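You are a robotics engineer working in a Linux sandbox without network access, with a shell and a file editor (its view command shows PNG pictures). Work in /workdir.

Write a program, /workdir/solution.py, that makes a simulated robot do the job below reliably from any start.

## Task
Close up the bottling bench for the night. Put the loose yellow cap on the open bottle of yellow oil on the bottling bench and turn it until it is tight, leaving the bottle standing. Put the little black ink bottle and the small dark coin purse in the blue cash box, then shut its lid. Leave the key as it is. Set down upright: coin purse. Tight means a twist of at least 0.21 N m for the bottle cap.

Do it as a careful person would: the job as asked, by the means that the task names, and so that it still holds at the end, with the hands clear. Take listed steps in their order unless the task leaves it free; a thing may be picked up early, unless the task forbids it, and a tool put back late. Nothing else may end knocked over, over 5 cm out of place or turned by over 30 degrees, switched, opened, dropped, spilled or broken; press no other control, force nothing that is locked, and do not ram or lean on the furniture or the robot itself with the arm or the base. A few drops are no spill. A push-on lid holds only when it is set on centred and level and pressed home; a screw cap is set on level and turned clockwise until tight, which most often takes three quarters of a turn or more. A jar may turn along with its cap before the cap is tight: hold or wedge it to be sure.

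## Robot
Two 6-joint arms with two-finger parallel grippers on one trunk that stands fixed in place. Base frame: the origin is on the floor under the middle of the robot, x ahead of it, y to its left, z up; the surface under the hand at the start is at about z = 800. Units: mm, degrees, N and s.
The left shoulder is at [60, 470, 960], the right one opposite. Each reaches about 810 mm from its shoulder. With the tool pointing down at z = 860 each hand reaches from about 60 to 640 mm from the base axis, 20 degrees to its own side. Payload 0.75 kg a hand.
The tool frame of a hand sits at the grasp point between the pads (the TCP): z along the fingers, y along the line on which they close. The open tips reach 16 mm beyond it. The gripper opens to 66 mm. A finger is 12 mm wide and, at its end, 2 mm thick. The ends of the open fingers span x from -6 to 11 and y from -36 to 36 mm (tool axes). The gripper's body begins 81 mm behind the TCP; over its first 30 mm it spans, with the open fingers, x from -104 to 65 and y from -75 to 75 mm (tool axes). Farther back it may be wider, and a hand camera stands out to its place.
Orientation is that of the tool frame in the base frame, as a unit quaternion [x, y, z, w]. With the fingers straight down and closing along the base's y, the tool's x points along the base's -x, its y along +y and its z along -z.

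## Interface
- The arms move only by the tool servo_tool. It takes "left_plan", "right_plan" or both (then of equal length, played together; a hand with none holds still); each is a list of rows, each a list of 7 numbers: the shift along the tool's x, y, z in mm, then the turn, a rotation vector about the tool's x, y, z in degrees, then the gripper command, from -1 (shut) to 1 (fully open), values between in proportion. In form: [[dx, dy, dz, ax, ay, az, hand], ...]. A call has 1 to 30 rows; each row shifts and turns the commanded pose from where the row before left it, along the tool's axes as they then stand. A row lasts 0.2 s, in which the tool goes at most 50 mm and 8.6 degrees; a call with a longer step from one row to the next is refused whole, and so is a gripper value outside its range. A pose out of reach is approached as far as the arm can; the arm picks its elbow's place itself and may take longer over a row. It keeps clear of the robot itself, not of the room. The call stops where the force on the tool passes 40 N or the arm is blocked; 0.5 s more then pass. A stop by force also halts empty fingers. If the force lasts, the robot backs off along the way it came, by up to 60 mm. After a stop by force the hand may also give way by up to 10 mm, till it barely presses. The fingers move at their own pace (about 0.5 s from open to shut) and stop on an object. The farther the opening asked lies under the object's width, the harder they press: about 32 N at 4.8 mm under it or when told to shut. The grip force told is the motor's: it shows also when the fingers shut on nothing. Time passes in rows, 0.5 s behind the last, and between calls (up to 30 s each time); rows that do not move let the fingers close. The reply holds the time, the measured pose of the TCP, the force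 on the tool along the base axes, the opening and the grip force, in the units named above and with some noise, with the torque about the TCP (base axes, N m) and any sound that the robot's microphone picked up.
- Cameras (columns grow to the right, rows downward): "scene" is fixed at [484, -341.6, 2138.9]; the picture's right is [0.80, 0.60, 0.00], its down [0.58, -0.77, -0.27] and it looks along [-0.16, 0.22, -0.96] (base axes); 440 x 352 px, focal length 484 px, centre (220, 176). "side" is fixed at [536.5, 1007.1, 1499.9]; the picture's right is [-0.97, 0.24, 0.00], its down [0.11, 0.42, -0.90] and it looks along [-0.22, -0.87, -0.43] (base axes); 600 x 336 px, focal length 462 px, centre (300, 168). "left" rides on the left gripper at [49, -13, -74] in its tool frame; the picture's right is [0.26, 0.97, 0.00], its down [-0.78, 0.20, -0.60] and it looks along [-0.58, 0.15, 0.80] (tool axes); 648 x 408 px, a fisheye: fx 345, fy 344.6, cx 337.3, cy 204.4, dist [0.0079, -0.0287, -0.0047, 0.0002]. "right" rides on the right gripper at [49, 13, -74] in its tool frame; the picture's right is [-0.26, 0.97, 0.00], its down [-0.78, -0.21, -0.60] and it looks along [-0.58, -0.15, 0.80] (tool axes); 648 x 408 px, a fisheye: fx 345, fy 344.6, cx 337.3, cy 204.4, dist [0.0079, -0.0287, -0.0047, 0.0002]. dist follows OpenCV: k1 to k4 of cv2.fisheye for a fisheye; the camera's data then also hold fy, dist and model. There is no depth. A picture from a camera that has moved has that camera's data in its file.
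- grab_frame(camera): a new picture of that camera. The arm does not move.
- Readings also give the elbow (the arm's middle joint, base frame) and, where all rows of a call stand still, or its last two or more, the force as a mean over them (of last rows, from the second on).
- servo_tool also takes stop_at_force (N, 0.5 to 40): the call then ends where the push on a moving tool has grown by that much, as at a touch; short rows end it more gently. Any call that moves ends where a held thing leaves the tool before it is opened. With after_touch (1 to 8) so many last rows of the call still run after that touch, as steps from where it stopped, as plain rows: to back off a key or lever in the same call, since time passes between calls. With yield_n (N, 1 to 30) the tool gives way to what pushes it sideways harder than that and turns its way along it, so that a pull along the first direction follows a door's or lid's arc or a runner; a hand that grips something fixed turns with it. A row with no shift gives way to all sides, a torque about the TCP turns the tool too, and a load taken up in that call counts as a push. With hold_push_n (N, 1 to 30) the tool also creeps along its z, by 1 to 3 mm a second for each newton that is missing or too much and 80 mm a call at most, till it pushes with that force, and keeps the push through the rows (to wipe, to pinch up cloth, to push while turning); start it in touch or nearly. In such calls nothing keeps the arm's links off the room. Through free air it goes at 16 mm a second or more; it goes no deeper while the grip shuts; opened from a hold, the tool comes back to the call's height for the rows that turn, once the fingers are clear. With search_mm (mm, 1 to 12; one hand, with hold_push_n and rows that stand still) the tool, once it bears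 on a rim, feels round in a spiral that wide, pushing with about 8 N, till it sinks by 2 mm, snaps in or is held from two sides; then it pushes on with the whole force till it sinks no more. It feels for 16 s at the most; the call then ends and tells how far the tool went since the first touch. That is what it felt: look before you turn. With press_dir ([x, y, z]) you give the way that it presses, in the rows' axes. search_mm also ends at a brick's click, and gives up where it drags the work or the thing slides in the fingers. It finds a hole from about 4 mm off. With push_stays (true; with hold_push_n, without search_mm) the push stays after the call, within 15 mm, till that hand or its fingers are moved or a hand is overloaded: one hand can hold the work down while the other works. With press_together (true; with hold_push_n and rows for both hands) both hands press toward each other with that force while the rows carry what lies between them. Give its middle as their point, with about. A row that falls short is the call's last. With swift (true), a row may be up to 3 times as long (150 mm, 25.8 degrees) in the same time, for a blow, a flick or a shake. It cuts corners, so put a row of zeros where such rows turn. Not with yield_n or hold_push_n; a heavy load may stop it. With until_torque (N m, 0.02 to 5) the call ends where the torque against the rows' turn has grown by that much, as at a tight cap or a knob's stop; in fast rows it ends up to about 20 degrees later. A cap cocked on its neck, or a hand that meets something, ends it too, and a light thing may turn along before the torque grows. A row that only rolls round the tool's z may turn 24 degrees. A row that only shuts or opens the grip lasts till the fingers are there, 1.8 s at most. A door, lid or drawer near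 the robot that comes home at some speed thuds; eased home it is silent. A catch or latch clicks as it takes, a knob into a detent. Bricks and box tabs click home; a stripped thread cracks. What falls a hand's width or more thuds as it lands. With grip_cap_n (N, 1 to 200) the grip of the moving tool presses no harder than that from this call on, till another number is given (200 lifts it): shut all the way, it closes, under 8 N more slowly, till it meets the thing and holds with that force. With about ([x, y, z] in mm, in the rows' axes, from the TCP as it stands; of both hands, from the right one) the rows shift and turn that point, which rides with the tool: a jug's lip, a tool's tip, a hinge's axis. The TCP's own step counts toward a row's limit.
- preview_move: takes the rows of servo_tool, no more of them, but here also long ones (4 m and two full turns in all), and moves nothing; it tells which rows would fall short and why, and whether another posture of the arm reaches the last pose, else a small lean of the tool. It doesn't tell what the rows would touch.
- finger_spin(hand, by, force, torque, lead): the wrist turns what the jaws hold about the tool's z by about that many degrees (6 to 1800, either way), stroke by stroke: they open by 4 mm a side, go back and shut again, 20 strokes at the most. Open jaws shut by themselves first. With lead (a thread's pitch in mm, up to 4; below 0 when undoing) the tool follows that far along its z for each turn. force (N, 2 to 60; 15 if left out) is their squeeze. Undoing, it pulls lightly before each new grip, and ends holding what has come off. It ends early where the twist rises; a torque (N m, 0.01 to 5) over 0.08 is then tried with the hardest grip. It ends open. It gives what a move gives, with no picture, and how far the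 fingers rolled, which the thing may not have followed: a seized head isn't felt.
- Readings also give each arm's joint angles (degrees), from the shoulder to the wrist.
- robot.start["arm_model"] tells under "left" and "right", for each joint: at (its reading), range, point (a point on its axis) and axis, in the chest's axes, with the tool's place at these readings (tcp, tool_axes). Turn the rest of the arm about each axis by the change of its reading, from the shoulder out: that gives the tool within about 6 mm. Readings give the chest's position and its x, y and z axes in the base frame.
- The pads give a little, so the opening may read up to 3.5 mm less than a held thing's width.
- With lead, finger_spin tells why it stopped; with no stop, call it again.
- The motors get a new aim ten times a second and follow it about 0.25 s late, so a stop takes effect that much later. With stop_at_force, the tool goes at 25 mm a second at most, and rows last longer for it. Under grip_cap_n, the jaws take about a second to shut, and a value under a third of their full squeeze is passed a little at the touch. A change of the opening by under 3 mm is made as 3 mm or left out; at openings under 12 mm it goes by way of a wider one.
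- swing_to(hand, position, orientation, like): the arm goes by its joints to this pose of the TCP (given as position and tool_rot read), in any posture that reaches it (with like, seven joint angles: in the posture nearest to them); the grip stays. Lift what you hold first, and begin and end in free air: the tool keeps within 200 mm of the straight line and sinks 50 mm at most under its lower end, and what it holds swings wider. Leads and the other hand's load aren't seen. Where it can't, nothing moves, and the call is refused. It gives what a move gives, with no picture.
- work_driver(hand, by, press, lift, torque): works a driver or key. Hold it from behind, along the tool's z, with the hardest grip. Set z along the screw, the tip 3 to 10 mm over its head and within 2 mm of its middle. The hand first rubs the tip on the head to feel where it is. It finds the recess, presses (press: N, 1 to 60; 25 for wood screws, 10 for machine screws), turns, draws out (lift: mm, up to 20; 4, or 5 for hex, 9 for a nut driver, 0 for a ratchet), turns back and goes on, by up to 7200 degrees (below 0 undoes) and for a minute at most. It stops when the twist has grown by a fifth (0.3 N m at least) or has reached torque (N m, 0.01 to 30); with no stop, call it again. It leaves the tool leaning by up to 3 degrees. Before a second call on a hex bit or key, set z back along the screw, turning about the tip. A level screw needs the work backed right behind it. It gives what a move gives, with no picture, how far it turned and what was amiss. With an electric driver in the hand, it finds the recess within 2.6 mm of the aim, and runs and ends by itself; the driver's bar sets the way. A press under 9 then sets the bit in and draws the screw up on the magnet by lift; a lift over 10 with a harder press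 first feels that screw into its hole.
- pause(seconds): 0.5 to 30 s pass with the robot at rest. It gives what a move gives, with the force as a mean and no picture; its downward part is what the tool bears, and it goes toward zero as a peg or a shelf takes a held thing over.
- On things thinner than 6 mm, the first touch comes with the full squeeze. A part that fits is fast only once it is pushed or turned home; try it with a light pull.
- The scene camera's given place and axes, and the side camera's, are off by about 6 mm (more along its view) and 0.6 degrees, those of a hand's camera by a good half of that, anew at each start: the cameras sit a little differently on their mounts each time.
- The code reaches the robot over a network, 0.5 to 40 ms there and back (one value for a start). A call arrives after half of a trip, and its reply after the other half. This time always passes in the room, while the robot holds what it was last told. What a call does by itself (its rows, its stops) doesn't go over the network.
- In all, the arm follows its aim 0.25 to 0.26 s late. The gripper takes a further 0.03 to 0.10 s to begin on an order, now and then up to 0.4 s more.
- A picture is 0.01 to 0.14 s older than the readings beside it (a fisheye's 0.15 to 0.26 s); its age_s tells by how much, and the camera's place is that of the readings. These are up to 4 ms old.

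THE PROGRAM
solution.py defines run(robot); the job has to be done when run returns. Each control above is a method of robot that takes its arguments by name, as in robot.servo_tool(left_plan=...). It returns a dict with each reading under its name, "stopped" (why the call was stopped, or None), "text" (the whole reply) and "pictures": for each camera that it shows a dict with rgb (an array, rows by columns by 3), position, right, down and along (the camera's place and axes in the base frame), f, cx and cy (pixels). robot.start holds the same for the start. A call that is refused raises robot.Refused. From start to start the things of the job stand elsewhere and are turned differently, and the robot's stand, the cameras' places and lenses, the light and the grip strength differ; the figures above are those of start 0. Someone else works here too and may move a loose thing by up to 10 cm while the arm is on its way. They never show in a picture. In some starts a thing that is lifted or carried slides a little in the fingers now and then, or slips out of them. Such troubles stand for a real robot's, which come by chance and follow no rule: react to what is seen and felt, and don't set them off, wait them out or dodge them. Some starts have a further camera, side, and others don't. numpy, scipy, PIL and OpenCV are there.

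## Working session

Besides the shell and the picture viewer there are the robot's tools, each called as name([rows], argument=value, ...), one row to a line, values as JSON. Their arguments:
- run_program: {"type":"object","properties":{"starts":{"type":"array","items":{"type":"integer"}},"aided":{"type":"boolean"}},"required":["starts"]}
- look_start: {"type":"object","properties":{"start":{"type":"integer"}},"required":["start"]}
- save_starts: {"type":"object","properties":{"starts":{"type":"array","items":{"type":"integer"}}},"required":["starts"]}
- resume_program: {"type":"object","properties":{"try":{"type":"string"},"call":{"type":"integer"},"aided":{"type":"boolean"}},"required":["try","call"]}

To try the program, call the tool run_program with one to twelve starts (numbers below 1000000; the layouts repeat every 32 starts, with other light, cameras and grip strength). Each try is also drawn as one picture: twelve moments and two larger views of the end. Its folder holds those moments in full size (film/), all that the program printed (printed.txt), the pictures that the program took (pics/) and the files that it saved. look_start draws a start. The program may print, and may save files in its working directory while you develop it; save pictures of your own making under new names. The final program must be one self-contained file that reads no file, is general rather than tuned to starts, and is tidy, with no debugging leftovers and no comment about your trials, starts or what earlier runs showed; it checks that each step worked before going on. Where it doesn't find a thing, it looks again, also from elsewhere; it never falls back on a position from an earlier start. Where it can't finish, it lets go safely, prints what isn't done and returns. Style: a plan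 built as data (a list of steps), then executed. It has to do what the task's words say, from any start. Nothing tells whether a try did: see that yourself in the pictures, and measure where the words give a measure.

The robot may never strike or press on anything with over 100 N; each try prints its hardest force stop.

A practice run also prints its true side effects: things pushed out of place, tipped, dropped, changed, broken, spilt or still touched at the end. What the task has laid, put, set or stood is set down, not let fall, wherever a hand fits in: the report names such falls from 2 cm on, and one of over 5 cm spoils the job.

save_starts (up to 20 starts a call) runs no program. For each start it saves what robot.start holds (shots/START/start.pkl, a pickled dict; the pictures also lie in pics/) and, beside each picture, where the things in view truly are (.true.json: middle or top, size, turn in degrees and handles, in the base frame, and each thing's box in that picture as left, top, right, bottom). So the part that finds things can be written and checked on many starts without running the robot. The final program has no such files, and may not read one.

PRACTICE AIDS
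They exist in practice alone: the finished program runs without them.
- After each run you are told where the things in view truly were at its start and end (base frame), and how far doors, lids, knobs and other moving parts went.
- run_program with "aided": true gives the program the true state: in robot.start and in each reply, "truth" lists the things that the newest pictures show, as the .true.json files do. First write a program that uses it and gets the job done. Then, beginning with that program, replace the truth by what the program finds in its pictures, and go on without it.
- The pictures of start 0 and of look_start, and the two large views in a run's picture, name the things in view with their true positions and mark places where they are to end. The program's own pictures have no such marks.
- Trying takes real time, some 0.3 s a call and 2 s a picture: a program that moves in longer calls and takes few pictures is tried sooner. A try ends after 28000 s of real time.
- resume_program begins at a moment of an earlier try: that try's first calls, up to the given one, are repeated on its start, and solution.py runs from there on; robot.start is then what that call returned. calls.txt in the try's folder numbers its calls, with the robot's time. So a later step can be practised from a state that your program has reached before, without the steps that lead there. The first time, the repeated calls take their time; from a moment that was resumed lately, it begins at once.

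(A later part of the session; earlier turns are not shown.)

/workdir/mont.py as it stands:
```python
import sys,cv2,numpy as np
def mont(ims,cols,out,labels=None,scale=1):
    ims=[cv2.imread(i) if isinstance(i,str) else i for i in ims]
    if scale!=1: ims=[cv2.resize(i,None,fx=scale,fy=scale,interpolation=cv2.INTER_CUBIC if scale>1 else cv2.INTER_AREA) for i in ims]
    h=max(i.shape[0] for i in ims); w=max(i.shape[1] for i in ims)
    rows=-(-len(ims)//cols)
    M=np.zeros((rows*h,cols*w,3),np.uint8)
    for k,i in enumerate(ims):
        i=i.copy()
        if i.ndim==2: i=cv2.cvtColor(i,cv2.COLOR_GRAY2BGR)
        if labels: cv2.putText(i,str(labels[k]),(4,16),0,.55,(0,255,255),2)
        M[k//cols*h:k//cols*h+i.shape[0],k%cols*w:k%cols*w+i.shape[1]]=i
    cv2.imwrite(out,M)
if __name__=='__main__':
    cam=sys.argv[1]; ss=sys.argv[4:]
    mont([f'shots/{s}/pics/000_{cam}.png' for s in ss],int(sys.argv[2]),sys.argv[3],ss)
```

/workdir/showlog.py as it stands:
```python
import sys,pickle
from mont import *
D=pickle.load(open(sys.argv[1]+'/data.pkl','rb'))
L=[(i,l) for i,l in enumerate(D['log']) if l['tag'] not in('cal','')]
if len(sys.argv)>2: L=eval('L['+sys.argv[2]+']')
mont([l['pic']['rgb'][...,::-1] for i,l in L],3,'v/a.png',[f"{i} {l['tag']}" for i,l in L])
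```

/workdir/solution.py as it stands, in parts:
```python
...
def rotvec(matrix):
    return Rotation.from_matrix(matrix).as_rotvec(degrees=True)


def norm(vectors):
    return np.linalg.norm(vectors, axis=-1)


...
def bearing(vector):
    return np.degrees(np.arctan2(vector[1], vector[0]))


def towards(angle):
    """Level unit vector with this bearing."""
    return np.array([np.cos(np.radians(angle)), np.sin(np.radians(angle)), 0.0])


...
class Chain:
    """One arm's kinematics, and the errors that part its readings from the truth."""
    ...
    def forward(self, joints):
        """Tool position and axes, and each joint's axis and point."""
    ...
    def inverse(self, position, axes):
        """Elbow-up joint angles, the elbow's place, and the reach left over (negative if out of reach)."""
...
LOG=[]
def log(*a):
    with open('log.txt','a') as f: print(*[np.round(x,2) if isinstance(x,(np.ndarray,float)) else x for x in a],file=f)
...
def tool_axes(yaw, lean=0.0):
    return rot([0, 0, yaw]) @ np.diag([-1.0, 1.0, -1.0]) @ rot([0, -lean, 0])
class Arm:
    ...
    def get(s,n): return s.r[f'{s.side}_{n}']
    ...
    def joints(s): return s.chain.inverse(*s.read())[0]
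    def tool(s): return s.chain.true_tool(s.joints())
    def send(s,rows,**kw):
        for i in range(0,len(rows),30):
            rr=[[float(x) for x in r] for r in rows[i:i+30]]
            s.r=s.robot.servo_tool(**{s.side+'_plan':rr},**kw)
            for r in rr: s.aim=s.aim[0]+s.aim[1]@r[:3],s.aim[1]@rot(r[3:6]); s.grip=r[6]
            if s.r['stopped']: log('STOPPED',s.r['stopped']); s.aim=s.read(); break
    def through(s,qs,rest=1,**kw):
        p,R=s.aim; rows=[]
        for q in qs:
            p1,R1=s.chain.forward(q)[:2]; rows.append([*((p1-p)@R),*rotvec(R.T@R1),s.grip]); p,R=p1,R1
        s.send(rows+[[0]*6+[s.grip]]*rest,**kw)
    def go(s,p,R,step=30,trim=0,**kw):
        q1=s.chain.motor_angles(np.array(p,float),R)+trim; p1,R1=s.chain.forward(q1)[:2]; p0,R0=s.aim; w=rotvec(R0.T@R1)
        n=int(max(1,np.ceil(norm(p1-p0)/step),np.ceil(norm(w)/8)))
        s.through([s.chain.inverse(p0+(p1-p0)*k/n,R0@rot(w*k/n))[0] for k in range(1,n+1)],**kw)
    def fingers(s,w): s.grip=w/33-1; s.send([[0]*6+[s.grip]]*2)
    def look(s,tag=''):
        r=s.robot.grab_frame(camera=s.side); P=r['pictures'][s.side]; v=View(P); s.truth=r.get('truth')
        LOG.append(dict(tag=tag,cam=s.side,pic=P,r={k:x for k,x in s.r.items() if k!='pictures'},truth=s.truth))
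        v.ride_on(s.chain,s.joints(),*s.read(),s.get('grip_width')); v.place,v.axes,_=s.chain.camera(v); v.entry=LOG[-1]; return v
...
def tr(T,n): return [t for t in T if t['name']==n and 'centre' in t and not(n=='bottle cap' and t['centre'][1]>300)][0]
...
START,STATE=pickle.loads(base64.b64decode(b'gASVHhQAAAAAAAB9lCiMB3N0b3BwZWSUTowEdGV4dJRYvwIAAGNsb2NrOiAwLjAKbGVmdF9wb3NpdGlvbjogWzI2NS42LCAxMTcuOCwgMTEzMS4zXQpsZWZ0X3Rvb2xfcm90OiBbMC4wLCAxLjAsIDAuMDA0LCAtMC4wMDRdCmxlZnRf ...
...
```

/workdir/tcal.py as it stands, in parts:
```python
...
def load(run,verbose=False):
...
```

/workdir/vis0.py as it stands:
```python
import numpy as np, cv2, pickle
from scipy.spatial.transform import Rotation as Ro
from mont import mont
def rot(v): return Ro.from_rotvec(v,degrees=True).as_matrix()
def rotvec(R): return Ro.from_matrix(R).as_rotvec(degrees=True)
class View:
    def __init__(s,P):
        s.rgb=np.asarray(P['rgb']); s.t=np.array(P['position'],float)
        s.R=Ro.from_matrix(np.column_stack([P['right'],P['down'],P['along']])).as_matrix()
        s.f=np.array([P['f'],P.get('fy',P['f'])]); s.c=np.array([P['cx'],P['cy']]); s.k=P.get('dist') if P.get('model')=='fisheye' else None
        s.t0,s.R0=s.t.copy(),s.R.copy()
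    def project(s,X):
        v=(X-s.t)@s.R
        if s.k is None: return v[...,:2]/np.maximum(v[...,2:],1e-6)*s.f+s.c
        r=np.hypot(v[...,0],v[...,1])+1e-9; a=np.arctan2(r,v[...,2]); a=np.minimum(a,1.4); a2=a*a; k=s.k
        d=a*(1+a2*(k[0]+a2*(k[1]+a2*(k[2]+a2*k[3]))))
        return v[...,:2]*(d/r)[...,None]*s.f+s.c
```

View /workdir/v/a.png

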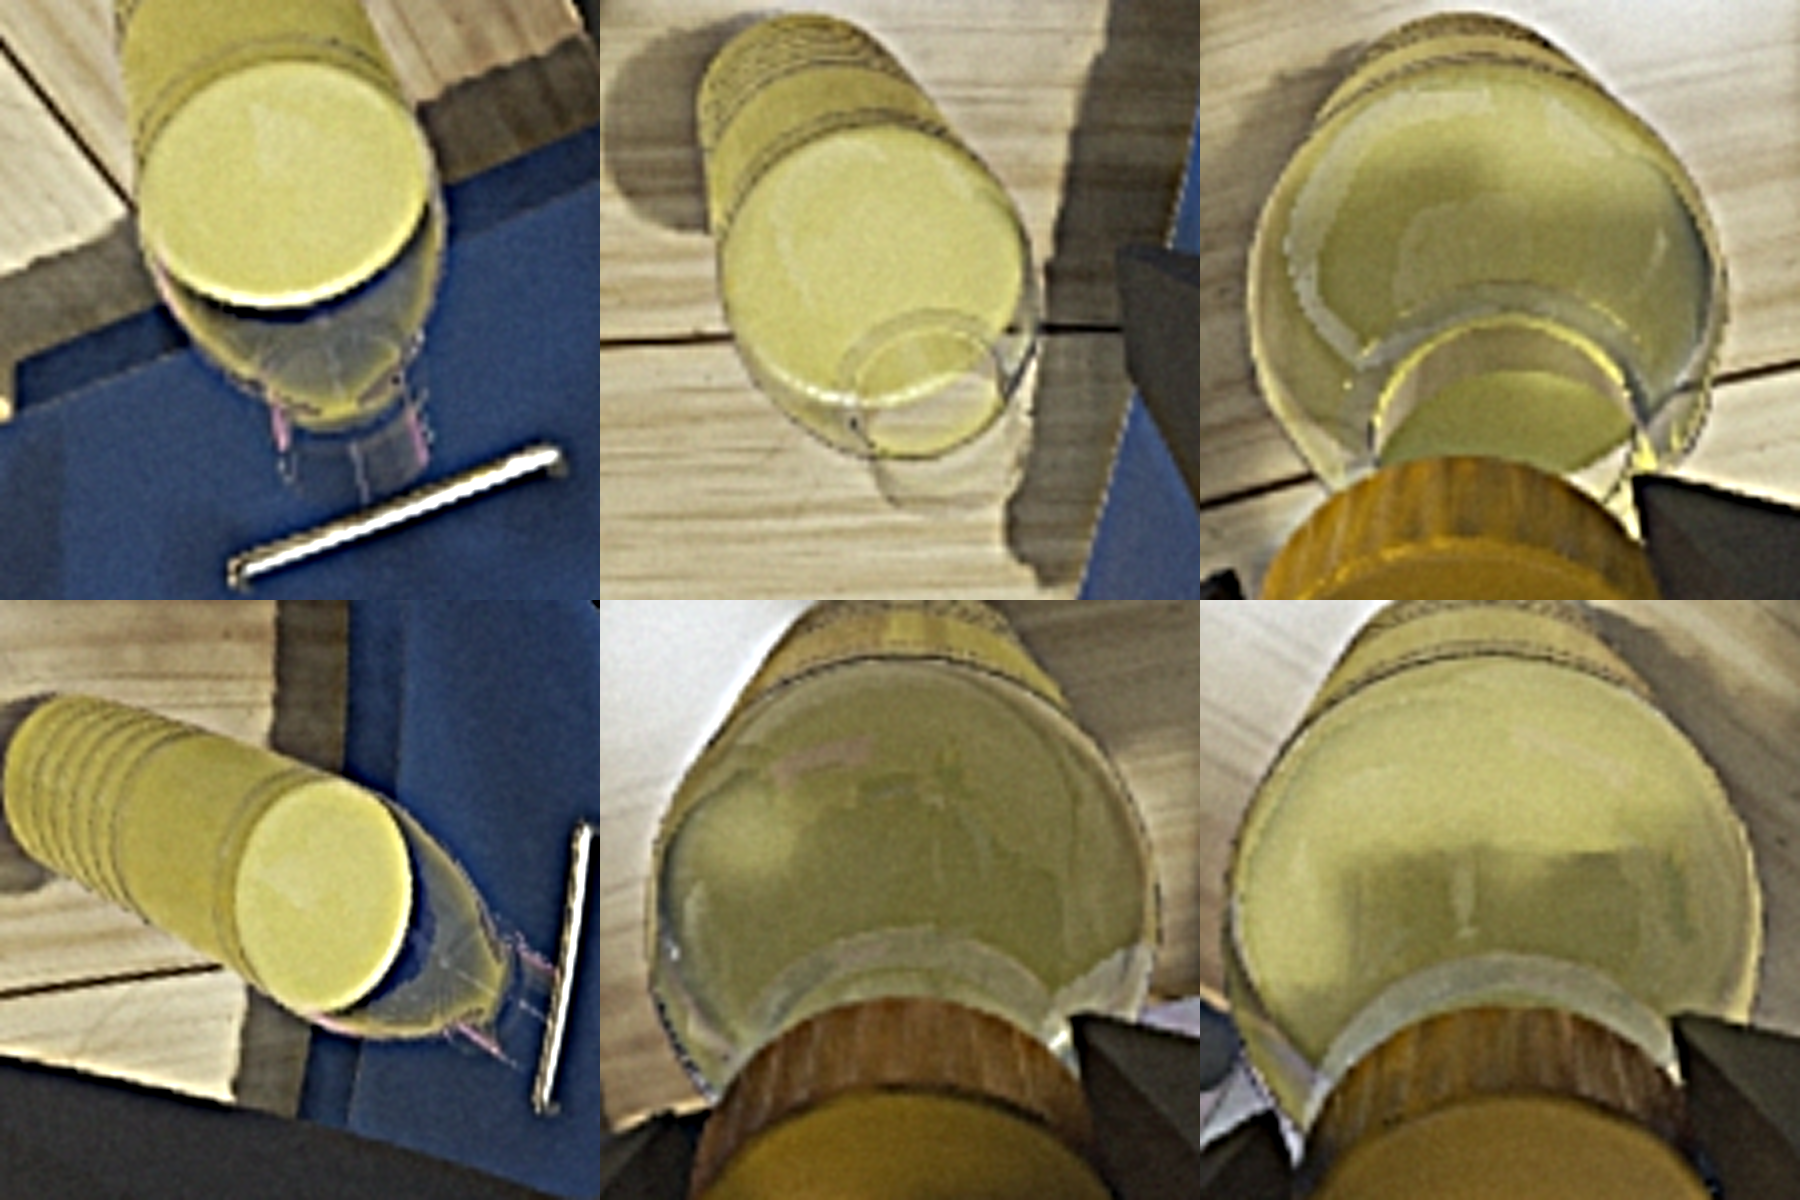

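```bash
cd /workdir && cat > parts/expc.py <<'E'
def settle(a,p,R,n=8,tol=.6,ztol=2):
    for i in range(n):
        p1,R1=a.tool(); e=p-p1
        if norm(e[:2])<tol and abs(e[2])<ztol: break
        a.send([[*(e@a.aim[1]),*rotvec(R1.T@R),a.grip]])
    log('  settle',i,e)
def tt(a,tag):
    p,R=a.tool(); T=a.r['truth']; c,b=tr(T,'bottle cap'),tr(T,'oil bottle')
    log(tag,'p',np.round(p,1),'z',np.round(R[:2,2]*57.3,1),'yaw',round(bearing(-R[:,0])),'F',a.get('ft_force'),'T',a.get('ft_torque'),'w',a.get('grip_width'),'| cap',*[int(x) for x in c['centre']+[c['yaw'],c['tilt']]],'| bot',*[int(x) for x in b['centre'][:2]+[b['yaw'],b['tilt']]],*[l for l in a.r['text'].split('\n') if not l.startswith(('left_','right_','clock','chest','right joints','left joints'))])
E
cat > parts/exp4.py <<'E'
def main(robot):
    a=Arm(robot,'right',START); a.chain.error=STATE[0]; a.grip=-1; a.look('0')
    for j in range(2):
        a.fingers(46); tt(a,'open'); a.look('open')
        a.send([[0,0,0,0,0,-20,a.grip]]*15); tt(a,'back')
        T=a.r['truth']; c=np.array(tr(T,'bottle cap')['centre']); yaw=bearing(-a.tool()[1][:,0])
        settle(a,c+[-2.3,4.5,9]-2.2*towards(yaw)*0,tool_axes(yaw)); tt(a,'set')
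        a.fingers(0); tt(a,'shut')
        for k in range(9):
            a.send([[0,0,0,0,0,8,-1]]*4,hold_push_n=10,until_torque=0.3); tt(a,'turn')
        a.look('end')
E
cat parts/{p0_head,p1_kin,p2_view,p3_map,p4a,p5x,res,expc,exp4}.py > solution.py
```

```text
(no output)
```

resume_program(try="006_start14", call=102, aided=true)

```text
start 14: the program crashed; ended at 163 s after 0 calls; force stops 0; side effects: oil/cap is still touched; picture: runs/007_start14/film.png
truly, at the start (base frame, mm): oil bottle middle [378.0, -183.0, 912.0], turned -94.0 degrees; coin purse middle [307.0, 230.0, 832.0], turned -96.0 degrees; cash box top [416.0, 22.0, 804.0], turned 172.0 degrees; ink bottle middle [500.0, 230.0, 824.0], turned -90.0 degrees; cash box lid middle [405.0, -64.0, 945.0], turned to 76.0 degrees (shut 0.0, open 105.0); cash box key middle [424.0, 110.0, 830.0], turned to 90.0 degrees (shut 0.0, open 90.0); cash box middle [416.0, 21.0, 829.0], turned 172.0 degrees; lid middle [500.0, 230.0, 845.0], turned -90.0 degrees; bottle cap middle [420.0, -300.0, 807.0], turned -90.0 degrees
truly, at the end (base frame, mm): oil bottle middle [384.0, -180.0, 913.0], turned -147.0 degrees; coin purse middle [307.0, 230.0, 832.0], turned -96.0 degrees; cash box top [416.0, 22.0, 804.0], turned 172.0 degrees; ink bottle middle [500.0, 230.0, 824.0], turned -90.0 degrees; cash box lid middle [405.0, -64.0, 945.0], turned to 76.0 degrees (shut 0.0, open 105.0); bottle cap middle [382.0, -184.0, 1024.0], turned 178.0 degrees; cash box middle [416.0, 21.0, 829.0], turned 172.0 degrees; index card middle [620.0, -130.0, 800.0], turned -81.0 degrees; plus key middle [592.0, -6.0, 817.0], slid to -0.0 (shut 0.0, open 2.0); cash box key middle [424.0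, 110.0, 830.0], turned to 90.0 degrees (shut 0.0, open 90.0); equals key middle [592.0, 18.0, 817.0], slid to -0.0 (shut 0.0, open 2.0); minus key middle [615.0, -6.0, 817.0], slid to -0.0 (shut 0.0, open 2.0); sponge middle [630.0, -350.0, 816.0]; 0 key middle [592.0, 42.0, 817.0], slid to -0.0 (shut 0.0, open 2.0); 3 key middle [615.0, 18.0, 817.0], slid to -0.0 (shut 0.0, open 2.0); times key middle [639.0, -6.0, 817.0], slid to -0.0 (shut 0.0, open 2.0)
truly, parts that move: cash box lid turns from 0 (shut) to 105 (open) degrees: 76 at the start, 76 to 76 on the way, 76 at the end; cash box key turns from 0 (shut) to 90 (open) degrees: 90 at the start, 90 to 90 on the way, 90 at the end; plus key slides from 0 (shut) to 2 (open) mm: -0 at the start, -0 to -0 on the way, -0 at the end; equals key slides from 0 (shut) to 2 (open) mm: -0 at the start, -0 to -0 on the way, -0 at the end; minus key slides from 0 (shut) to 2 (open) mm: -0 at the start, -0 to -0 on the way, -0 at the end; 3 key slides from 0 (shut) to 2 (open) mm: -0 at the start, -0 to -0 on the way, -0 at the end; 0 key slides from 0 (shut) to 2 (open) mm: -0 at the start, -0 to -0 on the way, -0 at the end; times key slides from 0 (shut) to 2 (open) mm: -0 at the start, -0 to -0 on the way, -0 at the end
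Traceback (most recent call last):
KeyError: 'run'
```

```bash
cd /workdir && cat >> parts/expc.py <<'E'
def run(robot):
    try: main(robot)
    finally: pickle.dump(dict(start=robot.start,log=LOG),open('data.pkl','wb'))
E
cat parts/{p0_head,p1_kin,p2_view,p3_map,p4a,p5x,res,expc,exp4}.py > solution.py
```

```text
(no output)
```

resume_program(try="006_start14", call=102, aided=true)

```text
start 14: the program crashed; ended at 193 s after 27 calls; force stops 0; side effects: oil tipped; oil was pushed out of place; picture: runs/008_start14/film.png
truly, at the start (base frame, mm): oil bottle middle [378.0, -183.0, 912.0], turned -94.0 degrees; coin purse middle [307.0, 230.0, 832.0], turned -96.0 degrees; cash box top [416.0, 22.0, 804.0], turned 172.0 degrees; ink bottle middle [500.0, 230.0, 824.0], turned -90.0 degrees; cash box lid middle [405.0, -64.0, 945.0], turned to 76.0 degrees (shut 0.0, open 105.0); cash box key middle [424.0, 110.0, 830.0], turned to 90.0 degrees (shut 0.0, open 90.0); cash box middle [416.0, 21.0, 829.0], turned 172.0 degrees; lid middle [500.0, 230.0, 845.0], turned -90.0 degrees; bottle cap middle [420.0, -300.0, 807.0], turned -90.0 degrees
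truly, at the end (base frame, mm): oil bottle middle [288.0, -154.0, 830.0], turned 61.0 degrees; coin purse middle [307.0, 230.0, 832.0], turned -96.0 degrees; cash box top [416.0, 22.0, 804.0], turned 172.0 degrees; ink bottle middle [500.0, 230.0, 824.0], turned -90.0 degrees; cash box lid middle [405.0, -64.0, 945.0], turned to 76.0 degrees (shut 0.0, open 105.0); bottle cap middle [192.0, -101.0, 830.0], turned -119.0 degrees; cash box middle [416.0, 21.0, 829.0], turned 172.0 degrees; index card middle [620.0, -130.0, 800.0], turned -81.0 degrees; plus key middle [592.0, -6.0, 817.0], slid to -0.0 (shut 0.0, open 2.0); cash box key middle [424.0, 110.0, 830.0], turned to 90.0 degrees (shut 0.0, open 90.0); equals key middle [592.0, 18.0, 817.0], slid to -0.0 (shut 0.0, open 2.0); minus key middle [615.0, -6.0, 817.0], slid to -0.0 (shut 0.0, open 2.0); sponge middle [630.0, -350.0, 816.0]; 0 key middle [592.0, 42.0, 817.0], slid to -0.0 (shut 0.0, open 2.0); 3 key middle [615.0, 18.0, 817.0], slid to -0.0 (shut 0.0, open 2.0); times key middle [639.0, -6.0, 817.0], slid to -0.0 (shut 0.0, open 2.0)
truly, parts that move: cash box lid turns from 0 (shut) to 105 (open) degrees: 76 at the start, 76 to 76 on the way, 76 at the end; cash box key turns from 0 (shut) to 90 (open) degrees: 90 at the start, 90 to 90 on the way, 90 at the end; plus key slides from 0 (shut) to 2 (open) mm: -0 at the start, -0 to -0 on the way, -0 at the end; equals key slides from 0 (shut) to 2 (open) mm: -0 at the start, -0 to -0 on the way, -0 at the end; minus key slides from 0 (shut) to 2 (open) mm: -0 at the start, -0 to -0 on the way, -0 at the end; 0 key slides from 0 (shut) to 2 (open) mm: -0 at the start, -0 to -0 on the way, -0 at the end; 3 key slides from 0 (shut) to 2 (open) mm: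 -0 at the start, -0 to -0 on the way, -0 at the end; times key slides from 0 (shut) to 2 (open) mm: -0 at the start, -0 to -0 on the way, -0 at the end
Traceback (most recent call last):
  File "solution.py", line 605, in run
    try: main(robot)
         ~~~~^^^^^^^
  File "solution.py", line 613, in main
    settle(a,c+[-2.3,4.5,9]-2.2*towards(yaw)*0,tool_axes(yaw)); tt(a,'set')
    ~~~~~~^^^^^^^^^^^^^^^^^^^^^^^^^^^^^^^^^^^^^^^^^^^^^^^^^^^^
  File "solution.py", line 599, in settle
    a.send([[*(e@a.aim[1]),*rotvec(R1.T@R),a.grip]])
    ~~~~~~^^^^^^^^^^^^^^^^^^^^^^^^^^^^^^^^^^^^^^^^^^
  File "solution.py", line 571, in send
    s.r=s.robot.servo_tool(**{s.side+'_plan':rr},**kw)
        ~~~~~~~~~~~~~~~~~~^^^^^^^^^^^^^^^^^^^^^^^^^^^^
Refused: row 1 steps farther than a row can; nothing moved
```

```bash
cd /workdir && cat $(ls -d runs/*|tail -1)/log.txt
```

```text
open p [ 381.7 -178.6 1027. ] z [0.7 1.2] yaw -132 F [0.9, 2.0, 3.6] T [0.13, -0.27, 0.05] w 45.6 | cap 385 -177 1023 178 0 | bot 385 -176 -147 0
back p [ 380.2 -179.5 1022.6] z [0.4 0.5] yaw 167 F [-7.2, -6.3, -3.4] T [0.09, -0.22, 0.0] w 45.6 | cap 382 -177 1024 179 1 | bot 384 -176 -146 1
  settle 7 [-0.25 -1.    1.33]
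set p [ 380.8 -172.9 1031.2] z [ 0.1 -0.4] yaw 167 F [13.0, 12.2, 1.8] T [-0.1, 0.09, 0.02] w 45.6 | cap 383 -170 1031 178 1 | bot 384 -168 -147 1
shut p [ 380.6 -173.1 1030.5] z [ 0.1 -0.5] yaw 167 F [12.6, 12.3, -0.3] T [-0.04, 0.04, 0.03] w 30.5 | cap 381 -179 1028 178 12 | bot 387 -157 -147 12
turn p [ 378.9 -173.2 1025.9] z [0.7 0.6] yaw 136 F [9.6, 10.2, 10.2] T [-0.36, 0.47, 0.08] w 30.5 | cap 380 -177 1023 146 13 | bot 395 -160 -179 12
turn p [ 379.4 -172.8 1025. ] z [1.6 1.3] yaw 104 F [2.5, 3.0, 8.0] T [0.13, 0.09, 0.1] w 30.0 | cap 381 -176 1023 114 12 | bot 400 -163 156 12
turn p [ 379.8 -171.4 1023.9] z [2.1 2. ] yaw 71 F [6.5, 7.3, 15.0] T [0.09, 0.46, 0.12] w 29.5 | cap 383 -175 1023 81 12 | bot 402 -163 152 12
turn p [ 379.2 -171.  1022.9] z [2.3 2.2] yaw 40 F [7.7, 8.0, 16.9] T [0.05, 0.46, 0.13] w 29.3 | cap 383 -175 1023 49 12 | bot 404 -166 138 12
turn p [ 379.5 -171.2 1021.7] z [2.3 2.3] yaw 8 F [1.7, 3.2, 10.2] T [0.43, -0.19, 0.09] w 29.3 | cap 384 -176 1023 16 11 | bot 406 -170 127 12
turn p [ 379.4 -171.4 1020.6] z [2.4 2.1] yaw -24 F [0.7, 2.9, 14.2] T [0.12, 0.22, 0.1] w 28.8 | cap 384 -178 1023 -17 11 | bot 406 -174 112 12
turn p [ 380.8 -170.3 1019.7] z [2.7 2.6] yaw -56 F [7.4, 8.9, 19.9] T [-0.03, 0.18, 0.1] w 28.6 | cap 384 -178 1022 -49 12 | bot 406 -178 95 12
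turn p [ 383.1 -171.4 1019.6] z [3.3 2.5] yaw -88 F [7.3, 7.6, 18.4] T [0.11, -0.27, 0.11] w 28.3 | cap 385 -179 1022 -81 11 | bot 405 -186 63 11
turn p [ 386.6 -175.4 1020.2] z [3.9 1.8] yaw -121 F [6.4, 2.8, 15.6] T [-0.16, -0.76, 0.1] w 28.3 | cap 387 -183 1023 -114 9 | bot 403 -194 29 10
open p [ 388.  -177.2 1020.4] z [4.3 1.6] yaw -121 F [-2.4, -2.7, -1.6] T [0.12, 0.0, 0.05] w 46.6 | cap 395 -192 1023 -114 7 | bot 407 -199 28 7 right hand out of reach, approached as far as the arm can: row 1 (row 1: the arm can't take that pose from this posture; short by 0.0 mm and 3.0 degrees)
back p [ 381.8 -174.2 1001.2] z [4.2 1.6] yaw 178 F [6.1, 4.6, 3.4] T [-0.25, 0.13, -0.04] w 46.6 | cap 192 -101 830 -119 90 | bot 288 -154 61 90 heard: thud
```

```bash
cd /workdir && ls runs/008_start14/film runs/008_start14/pics; tail -28 runs/008_start14/calls.txt; python3 showlog.py runs/008_start14
```

```text
runs/008_start14/film:
00_162s.png
01_162s.png
02_171s.png
03_171s.png
04_171s.png
05_180s.png
06_180s.png
07_193s.png
08_193s.png
09_193s.png
10_193s.png
11_193s.png

runs/008_start14/pics:
129_right.json
129_right.png
131_right.json
131_right.png
153_right.json
153_right.png
155_right.json
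155_right.png
101 161.8 s servo_tool
102 163.1 s servo_tool
103 163.1 s grab_frame
104 164.3 s servo_tool
105 164.3 s grab_frame
106 167.9 s servo_tool
107 168.7 s servo_tool
108 169.4 s servo_tool
109 170.2 s servo_tool
110 170.9 s servo_tool
111 171.7 s servo_tool
112 172.4 s servo_tool
113 173.1 s servo_tool
114 173.8 s servo_tool
115 174.9 s servo_tool
116 176.3 s servo_tool
117 177.6 s servo_tool
118 178.9 s servo_tool
119 180.3 s servo_tool
120 181.6 s servo_tool
121 182.9 s servo_tool
122 184.2 s servo_tool
123 185.6 s servo_tool
124 187.1 s servo_tool
125 187.1 s grab_frame
126 188.9 s servo_tool
127 188.9 s grab_frame
128 192.5 s servo_tool
```

View /workdir/runs/008_start14/film.png

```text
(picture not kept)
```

```bash
cd /workdir && cat fitk.py | head -40; head -40 runs/005_start14/log.txt; python3 - <<'E'
import pickle
D=pickle.load(open('runs/008_start14/data.pkl','rb'))
print(D['log'][1]['r']['text'])
E
```

```text
from vis0 import *
import sys
np.set_printoptions(precision=2,suppress=True,linewidth=200)
def fk(M,q):
    R=np.eye(3);t=np.array([0,0,960.]);ax=[];pt=[]
    for i in(0,1,3,4,5,6):
        a=R@M['axis'][i]; p=R@M['point'][i]+t; ax.append(a);pt.append(p)
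        Q=rot(a*(q[i]-M['at'][i])); R=Q@R; t=Q@(t-p)+p
    return R@M['tcp']+t,R@np.array(M['tool_axes']).T,np.array(ax),np.array(pt)
for run in sys.argv[1:]:
    D=pickle.load(open(run+'/data.pkl','rb')); B=pickle.load(open(run+'/ba.pkl','rb'))
    for side in('right','left'):
        M=D['start']['arm_model'][side]; A=[];y=[];E=[]
        for b in B:
            if b['side']!=side: continue
            q=b['r'][side+'_joint angles']; p,R,ax,pt=fk(M,q); E.append(np.r_[p-b['r'][side+'_position'],rotvec(R@Ro.from_quat(b['r'][side+'_tool_rot']).as_matrix().T)])
            J=np.vstack([(np.cross(ax,b['t0']-pt)*np.pi/180).T,ax.T])
            tau=np.array([ax[i]@np.cross(sum(w*(x-pt[i]) for w,x,k in((1,pt[2],1),(1,pt[3],2),(1,pt[4],3),(1.5,pt[5],5)) if k>=i),[0,0,-1]) for i in range(6)])/1000
            A.append(np.hstack([J,J[:,1:3]*tau[1:3],np.eye(6)[:,:3],np.kron(np.eye(2),R)])); y.append(np.r_[b['t']-b['t0'],rotvec(b['R']@b['R0'].T)])
        A=np.array(A);y=np.array(y); w=1/np.array([.3]*3+[.05]*3); sig=np.array([2]*6+[1,1]+[5]*3+[3]*3+[.4]*3)
        Aw=(A*w[:,None]).reshape(-1,A.shape[2]); x=np.linalg.solve(Aw.T@Aw+np.diag(sig**-2.),Aw.T@(y*w).ravel())
        r=y-A@x
        print(run,side,'q',x[:6],'sag',x[6:8],'base',x[8:11],'mount',x[11:]); print('   rms',r.std(0),'max',abs(r).max(0),'raw',y.mean(0),'fk',abs(np.array(E)).max(0))
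plain [-0.96 -0.41  0.85  1.03 -0.14 -0.82]
plain [-0.37 -0.72  0.58  0.67  0.25 -0.68]
plain [-0.22 -0.68  1.17  0.58 -0.32  0.03]
plain [-0.55  1.24  0.07  0.91  0.1  -0.07]
plain [-0.93  1.23 -0.65  0.86  0.31 -0.63]
plain [-0.33 -0.53  0.33  0.22 -0.1  -0.41]
True [-0.05  0.25 -0.51  1.73  1.02 -1.59 -0.03 -0.01  0.34  1.33  1.16  1.06 -0.69 -1.27  0.34 -0.42 -0.43]
{'stopped': None, 'text': 'right hand would fall short: row 2 (row 2: joint 5 at its end (1 is at the shoulder); short by 500.0 mm and 0.0 degrees; no clear posture reaches the last pose from here)', 'right hand would fall short': 'row 2 (row 2: joint 5 at its end (1 is at the shoulder); short by 500.0 mm and 0.0 degrees; no clear posture reaches the last pose from here)', 'truth': [{'name': 'oil bottle', 'centre': [378.0, -183.0, 912.0], 'size': [63.0, 60.0, 224.0], 'yaw': -94.0, 'tilt': 0, 'foot_top_z': [800.0, 1024.0]}, {'name': 'coin purse', 'centre': [307.0, 230.0, 832.0], 'size': [70.0, 26.0, 65.0], 'yaw': -96.0, 'tilt': 0, 'foot_top_z': [800.0, 865.0]}, {'name': 'cash box', 'top': [416.0, 22.0, 804.0], 'size': [244.0, 162.0], 'yaw': 172.0}, {'name': 'ink bottle', 'centre': [500.0, 230.0, 824.0], 'size': [27.0, 27.0, 48.0], 'yaw': -90.0, 'tilt': 0, 'foot_top_z': [800.0, 848.0]}, {'name': 'cash box lid', 'centre': [405.0, -64.0, 945.0], 'handles': [[410.0, -27.0, 1025.0]], 'moves': 'turns', 'axis': [0.99, -0.13, 0.0], 'pivot': [405.0, -63.0, 855.0], 'now': 76.0, 'shut_open': [0.0, 105.0]}, {'name': 'bottle cap', 'centre': [420.0, -300.0, 807.0], 'size': [31.0, 31.0, 15.0], 'yaw': -90.0, 'tilt': 0, 'foot_top_z': [800.0, 815.0]}, {'name': 'cash box', 'centre': [416.0, 21.0, 829.0], 'size': [250.0, 177.0, 58.0], 'yaw': 172.0, 'tilt': 0, 'foot_top_z': [800.0, 858.0]}, {'name': 'bottle cap', 'centre': [640.0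, 420.0, 1020.0], 'size': [31.0, 31.0, 15.0], 'yaw': 30.0, 'tilt': 0, 'foot_top_z': [1012.0, 1027.0]}], 'pictures': {}}
  incr [-0.49  0.52 -0.42  1.04  0.16 -0.29] [ 1.49  1.05 -1.18] [6.7, 2.7, 6.4]
  incr [-0.24  0.49  0.01 -0.11  0.   -0.18] [ 1.68 -1.44 -3.18] [13.0, 4.1, 7.4]
  incr [ 0.1   0.18  0.29 -0.16 -0.07  0.16] [-0.24 -0.06 -2.69] [11.8, 4.0, 4.4]
  incr [ 0.05  0.16  0.3  -0.05 -0.1   0.13] [-0.24  0.04 -2.58] [3.7, 1.8, -2.9]
  incr [ 0.08  0.08  0.11 -0.05  0.17  0.14] [-0.85 -0.07 -1.08] [0.8, 0.7, -8.1]
  dith [-0.48 -0.13  0.35  0.74 -0.08 -0.32] [-0.81 -0.94 -1.  ] [-9.2, -4.6, -6.8]
  dith [-0.12 -0.02 -0.27 -0.07  0.03  0.17] [ 0.86 -0.76  1.49] [-2.8, -1.1, 0.7]
  dith [ 0.   -0.02  0.32  0.18 -0.3  -0.36] [-0.24  0.54 -1.57] [6.3, 1.7, 5.6]
  dith [-0.05  0.03 -0.1  -0.21  0.37  0.1 ] [-0.54 -1.36  0.3 ] [-5.1, -3.7, -4.5]
  incr [-0.4  -0.26  0.33  0.77  0.2  -0.19] [-1.97 -1.11  0.36] [-18.2, -4.7, -8.7]
  incr [-0.21 -0.24  0.36  0.21 -0.17 -0.26] [-0.68 -1.22 -0.02] [-11.6, -3.7, -3.4]
  incr [-0.03 -0.14  0.29  0.09 -0.16 -0.21] [-0.6  -0.13 -0.43] [-17.0, -4.8, -7.5]
  incr [ 0.02  0.16 -0.3   0.03 -0.1  -0.17] [1.29 0.56 0.25] [-17.9, -5.8, -7.5]
  incr [ 0.14  0.22 -0.33 -0.21  0.31  0.39] [ 0.08  0.36 -0.06] [-15.7, -4.5, -6.9]
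  dith [-0.42  0.23  0.37  0.95 -0.14 -0.07] [-0.36 -0.21 -3.72] [1.9, -0.1, -0.9]
  dith [ 0.04  0.23 -0.06 -0.02 -0.15 -0.26] [ 0.89  0.47 -1.54] [8.4, 0.6, 3.8]
  dith [-0.02  0.21 -0.09 -0.03  0.26  0.02] [-0.3  -0.43 -1.23] [-0.1, 0.2, -0.9]
  dith [-0.02  0.3  -0.15  0.05  0.09  0.14] [ 0.5   0.07 -1.63] [11.2, 2.8, 2.8]
  incr [ 0.08  1.03 -0.14  0.58 -0.1   0.15] [ 0.22  2.31 -4.32] [12.3, 4.5, 1.4]
  incr [-0.25 -0.31  0.17  0.54 -0.14 -0.64] [-0.58  0.32  0.66] [13.1, 3.8, 0.4]
  incr [-0.2  -0.28  0.13 -0.12  0.27 -0.32] [-1.31 -1.79  0.72] [2.4, -0.2, -1.9]
  incr [-0.18 -0.33  0.18 -0.07  0.02  0.02] [-0.81 -1.4   0.72] [1.6, 0.5, 0.7]
  incr [ 0.06 -0.35  0.2  -0.07  0.03  0.03] [-1.23 -0.31  0.72] [-3.7, -1.9, -0.6]
  dith [-0.37 -0.13  0.21  0.91  0.02 -0.67] [-1.55  0.74 -0.39] [-1.9, 0.0, 0.6]
  dith [0.06 0.11 0.03 0.02 0.08 0.12] [-0.62  0.2  -0.67] [-2.7, -0.4, -1.3]
  dith [ 0.14  0.04  0.04 -0.2  -0.17 -0.06] [ 0.27  0.08 -0.4 ] [0.3, -1.7, -1.3]
  dith [-0.03  0.08 -0.11 -0.04  0.02  0.05] [ 0.48 -0.2   0.12] [2.1, 0.1, -1.1]
cap [-1.54  6.12] 1.0
cap [-0.17 -0.27] 1.0
  dith [ 0.23 -0.12 -0.15  0.62  0.29 -0.05] [-1.32  3.07  1.45] [-0.6, -0.9, 1.1]
  dith [-0.23  0.11  0.18  0.18  0.04 -0.45] [-1.01 -1.65 -1.49] [-10.6, -3.5, 0.6]
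  dith [ 0.04  0.12 -0.01 -0.   -0.11  0.04] [-0.02  0.32 -0.81] [-6.4, -3.4, -0.2]
clock: 164.3
left_position: [250.9, 500.4, 1156.2]
left_tool_rot: [-0.001, 1.0, -0.006, -0.001]
left_ft_force: [1.4, -1.2, -2.6]
left_mean force: [1.54, -1.6, -2.78]
left_ft_torque: [0.14, -0.33, 0.07]
left_grip_width: 66.0
left_finger_force: 0.0
left_joint angles: [-9.7, -27.8, 0.0, 97.8, 0.7, 110.3, -9.5]
left_elbow: [-25.8, 455.0, 1253.2]
right_position: [386.0, -183.4, 1025.3]
right_tool_rot: [0.918, 0.397, 0.021, 0.005]
right_ft_force: [0.9, 2.0, 3.6]
right_mean force: [0.39, 1.67, 5.7]
right_ft_torque: [0.13, -0.27, 0.05]
right_grip_width: 45.6
right_finger_force: 0.1
right_joint angles: [41.9, 13.3, 0.0, 79.3, -1.3, 85.3, 175.2]
right_elbow: [155.0, -384.9, 1237.9]
right joints allow a turn about the tool's z of: [0.0, -350.0]
chest position: [0.0, 0.1, 960.0]
chest axes: [[1.0, 0.0, 0.0], [0.0, 1.0, 0.0], [0.0, 0.0, 1.0]]
```

```bash
cd /workdir && cat > parts/exp4.py <<'E'
def main(robot):
    a=Arm(robot,'right',START); a.chain.error,a.aim=STATE; a.grip=-1
    rec=[]; rng=np.random.default_rng(0)
    def note(tag): rec.append(dict(tag=tag,aim=a.chain.inverse(*a.aim)[0],q=a.joints(),W=np.r_[a.get('ft_force'),a.get('ft_torque')],t=a.r['clock']))
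    a.go([376,-180,1100],tool_axes(90)); a.go([400,-330,1080],tool_axes(20)); q0=a.chain.inverse(*a.aim)[0]
    for k in range(30):
        a.through([q0+rng.normal(size=6)*.8]); note('rand')
    for k in list(range(0,10))+list(range(10,-10,-1))+list(range(-10,0)):
        a.through([q0+k*.2]); note('ramp')
    for k in range(4):
        a.r=robot.pause(seconds=2); note('pause')
    pickle.dump(rec,open('rec.pkl','wb'))
E
cat parts/{p0_head,p1_kin,p2_view,p3_map,p4a,p5x,res,expc,exp4}.py > solution.py
```

```text
(no output)
```

resume_program(try="005_start14", call=74)

```text
start 14: the program ran to its end; ended at 212 s after 76 calls; force stops 0; side effects: oil/cap is still touched; picture: runs/009_start14/film.png
truly, at the start (base frame, mm): oil bottle middle [378.0, -183.0, 912.0], turned -94.0 degrees; coin purse middle [307.0, 230.0, 832.0], turned -96.0 degrees; cash box top [416.0, 22.0, 804.0], turned 172.0 degrees; ink bottle middle [500.0, 230.0, 824.0], turned -90.0 degrees; cash box lid middle [405.0, -64.0, 945.0], turned to 76.0 degrees (shut 0.0, open 105.0); cash box key middle [424.0, 110.0, 830.0], turned to 90.0 degrees (shut 0.0, open 90.0); cash box middle [416.0, 21.0, 829.0], turned 172.0 degrees; lid middle [500.0, 230.0, 845.0], turned -90.0 degrees; bottle cap middle [420.0, -300.0, 807.0], turned -90.0 degrees
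truly, at the end (base frame, mm): oil bottle middle [378.0, -183.0, 912.0], turned -94.0 degrees; coin purse middle [307.0, 230.0, 832.0], turned -96.0 degrees; cash box top [416.0, 22.0, 804.0], turned 172.0 degrees; ink bottle middle [500.0, 230.0, 824.0], turned -90.0 degrees; cash box lid middle [405.0, -64.0, 945.0], turned to 76.0 degrees (shut 0.0, open 105.0); bottle cap middle [405.0, -338.0, 1075.0], turned -32.0 degrees; sponge middle [630.0, -350.0, 816.0]; index card middle [620.0, -130.0, 800.0], turned -81.0 degrees; bottle cap middle [640.0, 420.0, 1020.0], turned 30.0 degrees; teaspoon middle [640.0, -570.0, 807.0], turned -5.0 degrees; ink pad lid middle [743.0, -230.0, 816.0], turned to -0.0 degrees (shut 0.0, open 150.0)
truly, parts that move: cash box lid turns from 0 (shut) to 105 (open) degrees: 76 at the start, 76 to 76 on the way, 76 at the end; cash box key turns from 0 (shut) to 90 (open) degrees: 90 at the start, 90 to 90 on the way, 90 at the end; plus key slides from 0 (shut) to 2 (open) mm: -0 at the start, -0 to -0 on the way, -0 at the end; equals key slides from 0 (shut) to 2 (open) mm: -0 at the start, -0 to -0 on the way, -0 at the end; minus key slides from 0 (shut) to 2 (open) mm: -0 at the start, -0 to -0 on the way, -0 at the end; 3 key slides from 0 (shut) to 2 (open) mm: -0 at the start, -0 to -0 on the way, -0 at the end; 0 key slides from 0 (shut) to 2 (open) mm: -0 at the start, -0 to -0 on the way, -0 at the end; times key slides from 0 (shut) to 2 (open) mm: -0 at the start, -0 to -0 on the way, -0 at the end
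```

```bash
cd /workdir && python3 -c "import matplotlib; print(matplotlib.__version__)"; cat > tk.py <<'E'
from solution import *
rec=pickle.load(open('runs/009_start14/rec.pkl','rb')); C=Chain(START,'right')
E=[];T=[]
for r in rec:
    p,R,ax,pt=C.forward(r['q']); J=np.hstack([np.cross(ax,p-pt)/1000,ax]); tau=J@r['W']; E.append(r['q']-r['aim']); T.append(tau)
E=np.array(E);T=np.array(T)
for j in range(6):
    A=np.c_[E[:,j],np.ones(len(E))]; x=np.linalg.lstsq(A,T[:,j],rcond=None)[0]; print(j,x.round(3),(T[:,j]-A@x).std().round(3),T[:,j].min().round(2),T[:,j].max().round(2))
q0=np.mean([r['aim'] for r in rec[30:70]],0)
for r,e,t in list(zip(rec,E,T))[24:]: print(r['tag'],(r['aim']-q0).round(1)[:3],(r['q']-q0).round(2),t.round(2))
E
python3 tk.py
```

```text
0 [1.009 0.281] 0.258 -0.58 0.56
1 [1.511 0.028] 1.086 -2.02 2.86
2 [ 4.21  -1.882] 1.706 -4.68 4.75
3 [ 0.62 -0.46] 0.192 -0.47 0.37
4 [ 1.164 -0.373] 1.23 -3.3 2.67
5 [0.1   0.007] 0.03 -0.08 0.06
rand [ 0.3 -0.3 -1.5] [-0.36  0.53 -0.56  1.   -0.35  0.32] [-0.16  2.49  1.72 -0.01  0.02 -0.06]
rand [-0.2  0.1 -0.7] [-0.66  0.51 -0.5   0.59 -0.2  -1.39] [ 0.51 -0.59 -4.05  0.2  -2.86 -0.  ]
rand [ 0.2 -0.1 -0.9] [-0.37  0.48 -0.43 -0.85  0.2  -0.84] [-0.17  1.55  0.92  0.01 -0.54 -0.07]
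rand [-0.4 -0.2  1.5] [-0.63  0.43  1.73  0.62 -0.01 -1.34] [ 0.56 -0.36 -4.28  0.14 -2.57  0.03]
rand [1.3 0.7 0.9] [0.91 0.51 1.69 0.68 0.57 0.09] [ 0.07  1.84  3.87  0.05  1.42 -0.04]
rand [ 0.5 -0.1 -1.2] [ 0.18  0.49 -0.45  1.41 -1.21 -0.5 ] [0.52 2.51 2.54 0.2  0.68 0.03]
ramp [ 0. -0.  0.] [-0.33  0.5  -0.28  0.93  0.12 -0.46] [ 0.51  0.12 -1.99  0.32 -1.82 -0.01]
ramp [0.2 0.2 0.2] [-0.17  0.46  0.14  0.87 -0.01 -0.41] [-0.18 -0.59 -2.08 -0.09 -1.34 -0.05]
ramp [0.4 0.4 0.4] [-0.14  0.53  0.11  1.08  0.38  0.22] [-0.22 -1.02 -2.93 -0.25 -1.73 -0.07]
ramp [0.6 0.6 0.6] [0.32 0.46 0.63 1.19 0.37 0.69] [ 0.19 -1.16 -2.45 -0.01 -1.23  0.01]
ramp [0.8 0.8 0.8] [0.49 0.46 0.81 1.27 0.53 0.73] [-0.08 -1.47 -2.66 -0.15 -1.2  -0.03]
ramp [1. 1. 1.] [0.54 0.54 0.73 1.6  0.92 0.79] [-0.25 -1.32 -1.22 -0.28 -0.35 -0.04]
ramp [1.2 1.2 1.2] [0.93 0.81 0.89 1.67 1.19 1.07] [-0.57 -1.15 -0.95 -0.33 -0.29 -0.03]
ramp [1.4 1.4 1.4] [1.18 0.82 1.27 1.87 1.1  1.21] [-0.24 -2.02 -1.82 -0.24 -0.3  -0.04]
ramp [1.6 1.6 1.6] [1.38 1.37 1.48 2.08 1.6  1.43] [-0.31 -0.45  1.28 -0.21  0.91 -0.06]
ramp [1.8 1.8 1.8] [1.41 1.51 1.51 2.42 1.81 1.34] [-0.24 -1.76 -1.76 -0.22 -0.44 -0.02]
ramp [2. 2. 2.] [1.63 1.55 1.81 2.66 1.89 1.57] [-0.21 -1.82 -1.94 -0.22 -0.41 -0.01]
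ramp [1.8 1.8 1.8] [1.63 1.57 1.83 2.66 1.83 1.57] [ 0.07 -0.9  -0.86  0.1   0.19  0.  ]
ramp [1.6 1.6 1.6] [1.6  1.61 1.8  2.19 1.83 1.64] [-0.19  0.72  2.44  0.03  1.15  0.02]
ramp [1.4 1.4 1.4] [1.31 1.6  1.77 2.11 1.19 1.36] [ 0.23  0.08 -0.69  0.26 -0.61  0.  ]
ramp [1.2 1.2 1.2] [1.04 1.56 1.7  1.98 1.32 1.08] [0.04 1.72 3.28 0.08 1.04 0.  ]
ramp [1. 1. 1.] [0.87 1.57 1.47 1.77 1.24 1.02] [0.42 1.61 2.31 0.37 0.86 0.01]
ramp [0.8 0.8 0.8] [0.69 1.56 1.43 1.63 0.72 0.83] [ 0.23  1.5  -0.88  0.21 -1.23 -0.01]
ramp [0.6 0.6 0.6] [0.55 1.55 1.5  1.34 0.5  0.79] [-0.07  2.33  1.27  0.02 -0.2   0.03]
ramp [0.4 0.4 0.4] [0.38 1.56 1.12 1.14 0.57 0.62] [ 0.18  2.39  1.2   0.24 -0.35  0.03]
ramp [0.2 0.2 0.2] [0.08 1.02 1.13 1.04 0.17 0.42] [ 0.39  2.12  0.45  0.31 -0.64  0.01]
ramp [ 0. -0.  0.] [-0.07  1.07  0.67  0.93  0.13  0.26] [ 0.23  2.6   1.4   0.27 -0.31  0.04]
ramp [-0.2 -0.2 -0.2] [-0.24  0.83  0.7   0.49 -0.03  0.1 ] [0.38 2.46 2.02 0.37 0.28 0.03]
ramp [-0.4 -0.4 -0.4] [-0.51  0.56  0.52  0.28 -0.48 -0.43] [-0.24  2.17  1.17 -0.02 -0.12 -0.03]
ramp [-0.6 -0.6 -0.6] [-0.79  0.47  0.15  0.19 -0.48 -0.72] [ 0.26  2.07  1.04  0.24 -0.46  0.01]
ramp [-0.8 -0.8 -0.8] [-0.97  0.17 -0.08 -0.29 -0.56 -0.93] [ 0.48  1.8   0.37  0.24 -0.48  0.05]
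ramp [-1. -1. -1.] [-1.35 -0.02 -0.17 -0.16 -0.79 -1.18] [0.22 2.86 2.26 0.24 0.15 0.02]
ramp [-1.2 -1.2 -1.2] [-1.36 -0.33 -0.3  -0.34 -1.24 -1.21] [ 0.36  2.    1.    0.34 -0.16  0.05]
ramp [-1.4 -1.4 -1.4] [-1.62 -0.48 -0.45 -0.64 -1.35 -1.48] [0.18 2.52 1.91 0.25 0.22 0.02]
ramp [-1.6 -1.6 -1.6] [-1.98 -0.77 -0.68 -0.58 -1.79 -1.74] [ 0.31  1.6  -0.    0.25 -0.64  0.03]
ramp [-1.8 -1.8 -1.8] [-2.09 -0.95 -0.83 -0.93 -2.1  -1.75] [ 0.23  1.67 -0.3   0.23 -0.89  0.04]
ramp [-2. -2. -2.] [-2.24 -0.89 -1.12 -0.94 -1.98 -1.91] [ 0.4   2.56  1.56  0.31 -0.18  0.04]
ramp [-1.8 -1.8 -1.8] [-2.22 -0.9  -1.15 -0.94 -1.94 -1.89] [-0.38  1.85  0.77 -0.15 -0.71 -0.05]
ramp [-1.6 -1.6 -1.6] [-1.98 -1.02 -1.   -0.96 -1.96 -1.65] [ 0.01  0.65 -1.29  0.02 -1.57 -0.02]
ramp [-1.4 -1.4 -1.4] [-1.8  -0.95 -1.07 -0.79 -1.64 -1.58] [-0.3  -0.3  -3.38 -0.36 -2.55 -0.05]
ramp [-1.2 -1.2 -1.2] [-1.6  -0.94 -0.6  -0.58 -1.58 -1.36] [-0.1   0.25 -0.98 -0.22 -1.12 -0.08]
ramp [-1. -1. -1.] [-1.44 -0.97 -0.54 -0.34 -0.95 -1.19] [-0.26  0.78  1.79 -0.23  0.59 -0.07]
ramp [-0.8 -0.8 -0.8] [-1.16 -1.   -0.37 -0.36 -1.08 -0.91] [-0.34 -1.13 -3.23 -0.33 -1.42 -0.02]
ramp [-0.6 -0.6 -0.6] [-0.93 -0.99 -0.21 -0.07 -0.96 -0.78] [-0.42 -1.47 -2.78 -0.38 -1.28 -0.02]
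ramp [-0.4 -0.4 -0.4] [-0.83 -0.97 -0.04  0.16 -0.6  -0.67] [-0.5  -0.6  -0.72 -0.41 -0.44 -0.02]
ramp [-0.2 -0.2 -0.2] [-0.6  -1.01  0.09  0.42 -0.52 -0.53] [ 0.   -1.78 -1.79 -0.16 -0.53 -0.05]
pause [-0.2 -0.2 -0.2] [-0.6  -1.01  0.09  0.42 -0.52 -0.53] [-0.28 -1.61 -1.73 -0.26 -0.56 -0.01]
pause [-0.2 -0.2 -0.2] [-0.6  -1.01  0.09  0.42 -0.52 -0.53] [-0.41 -1.35 -1.57 -0.32 -0.61  0.02]
pause [-0.2 -0.2 -0.2] [-0.6  -1.01  0.09  0.42 -0.52 -0.53] [-0.21 -1.85 -2.01 -0.24 -0.67 -0.03]
pause [-0.2 -0.2 -0.2] [-0.6  -1.01  0.09  0.42 -0.52 -0.53] [-0.29 -1.59 -1.7  -0.27 -0.56 -0.03]Traceback (most recent call last):
  File "<string>", line 1, in <module>
    import matplotlib; print(matplotlib.__version__)
    ^^^^^^^^^^^^^^^^^
ModuleNotFoundError: No module named 'matplotlib'
```

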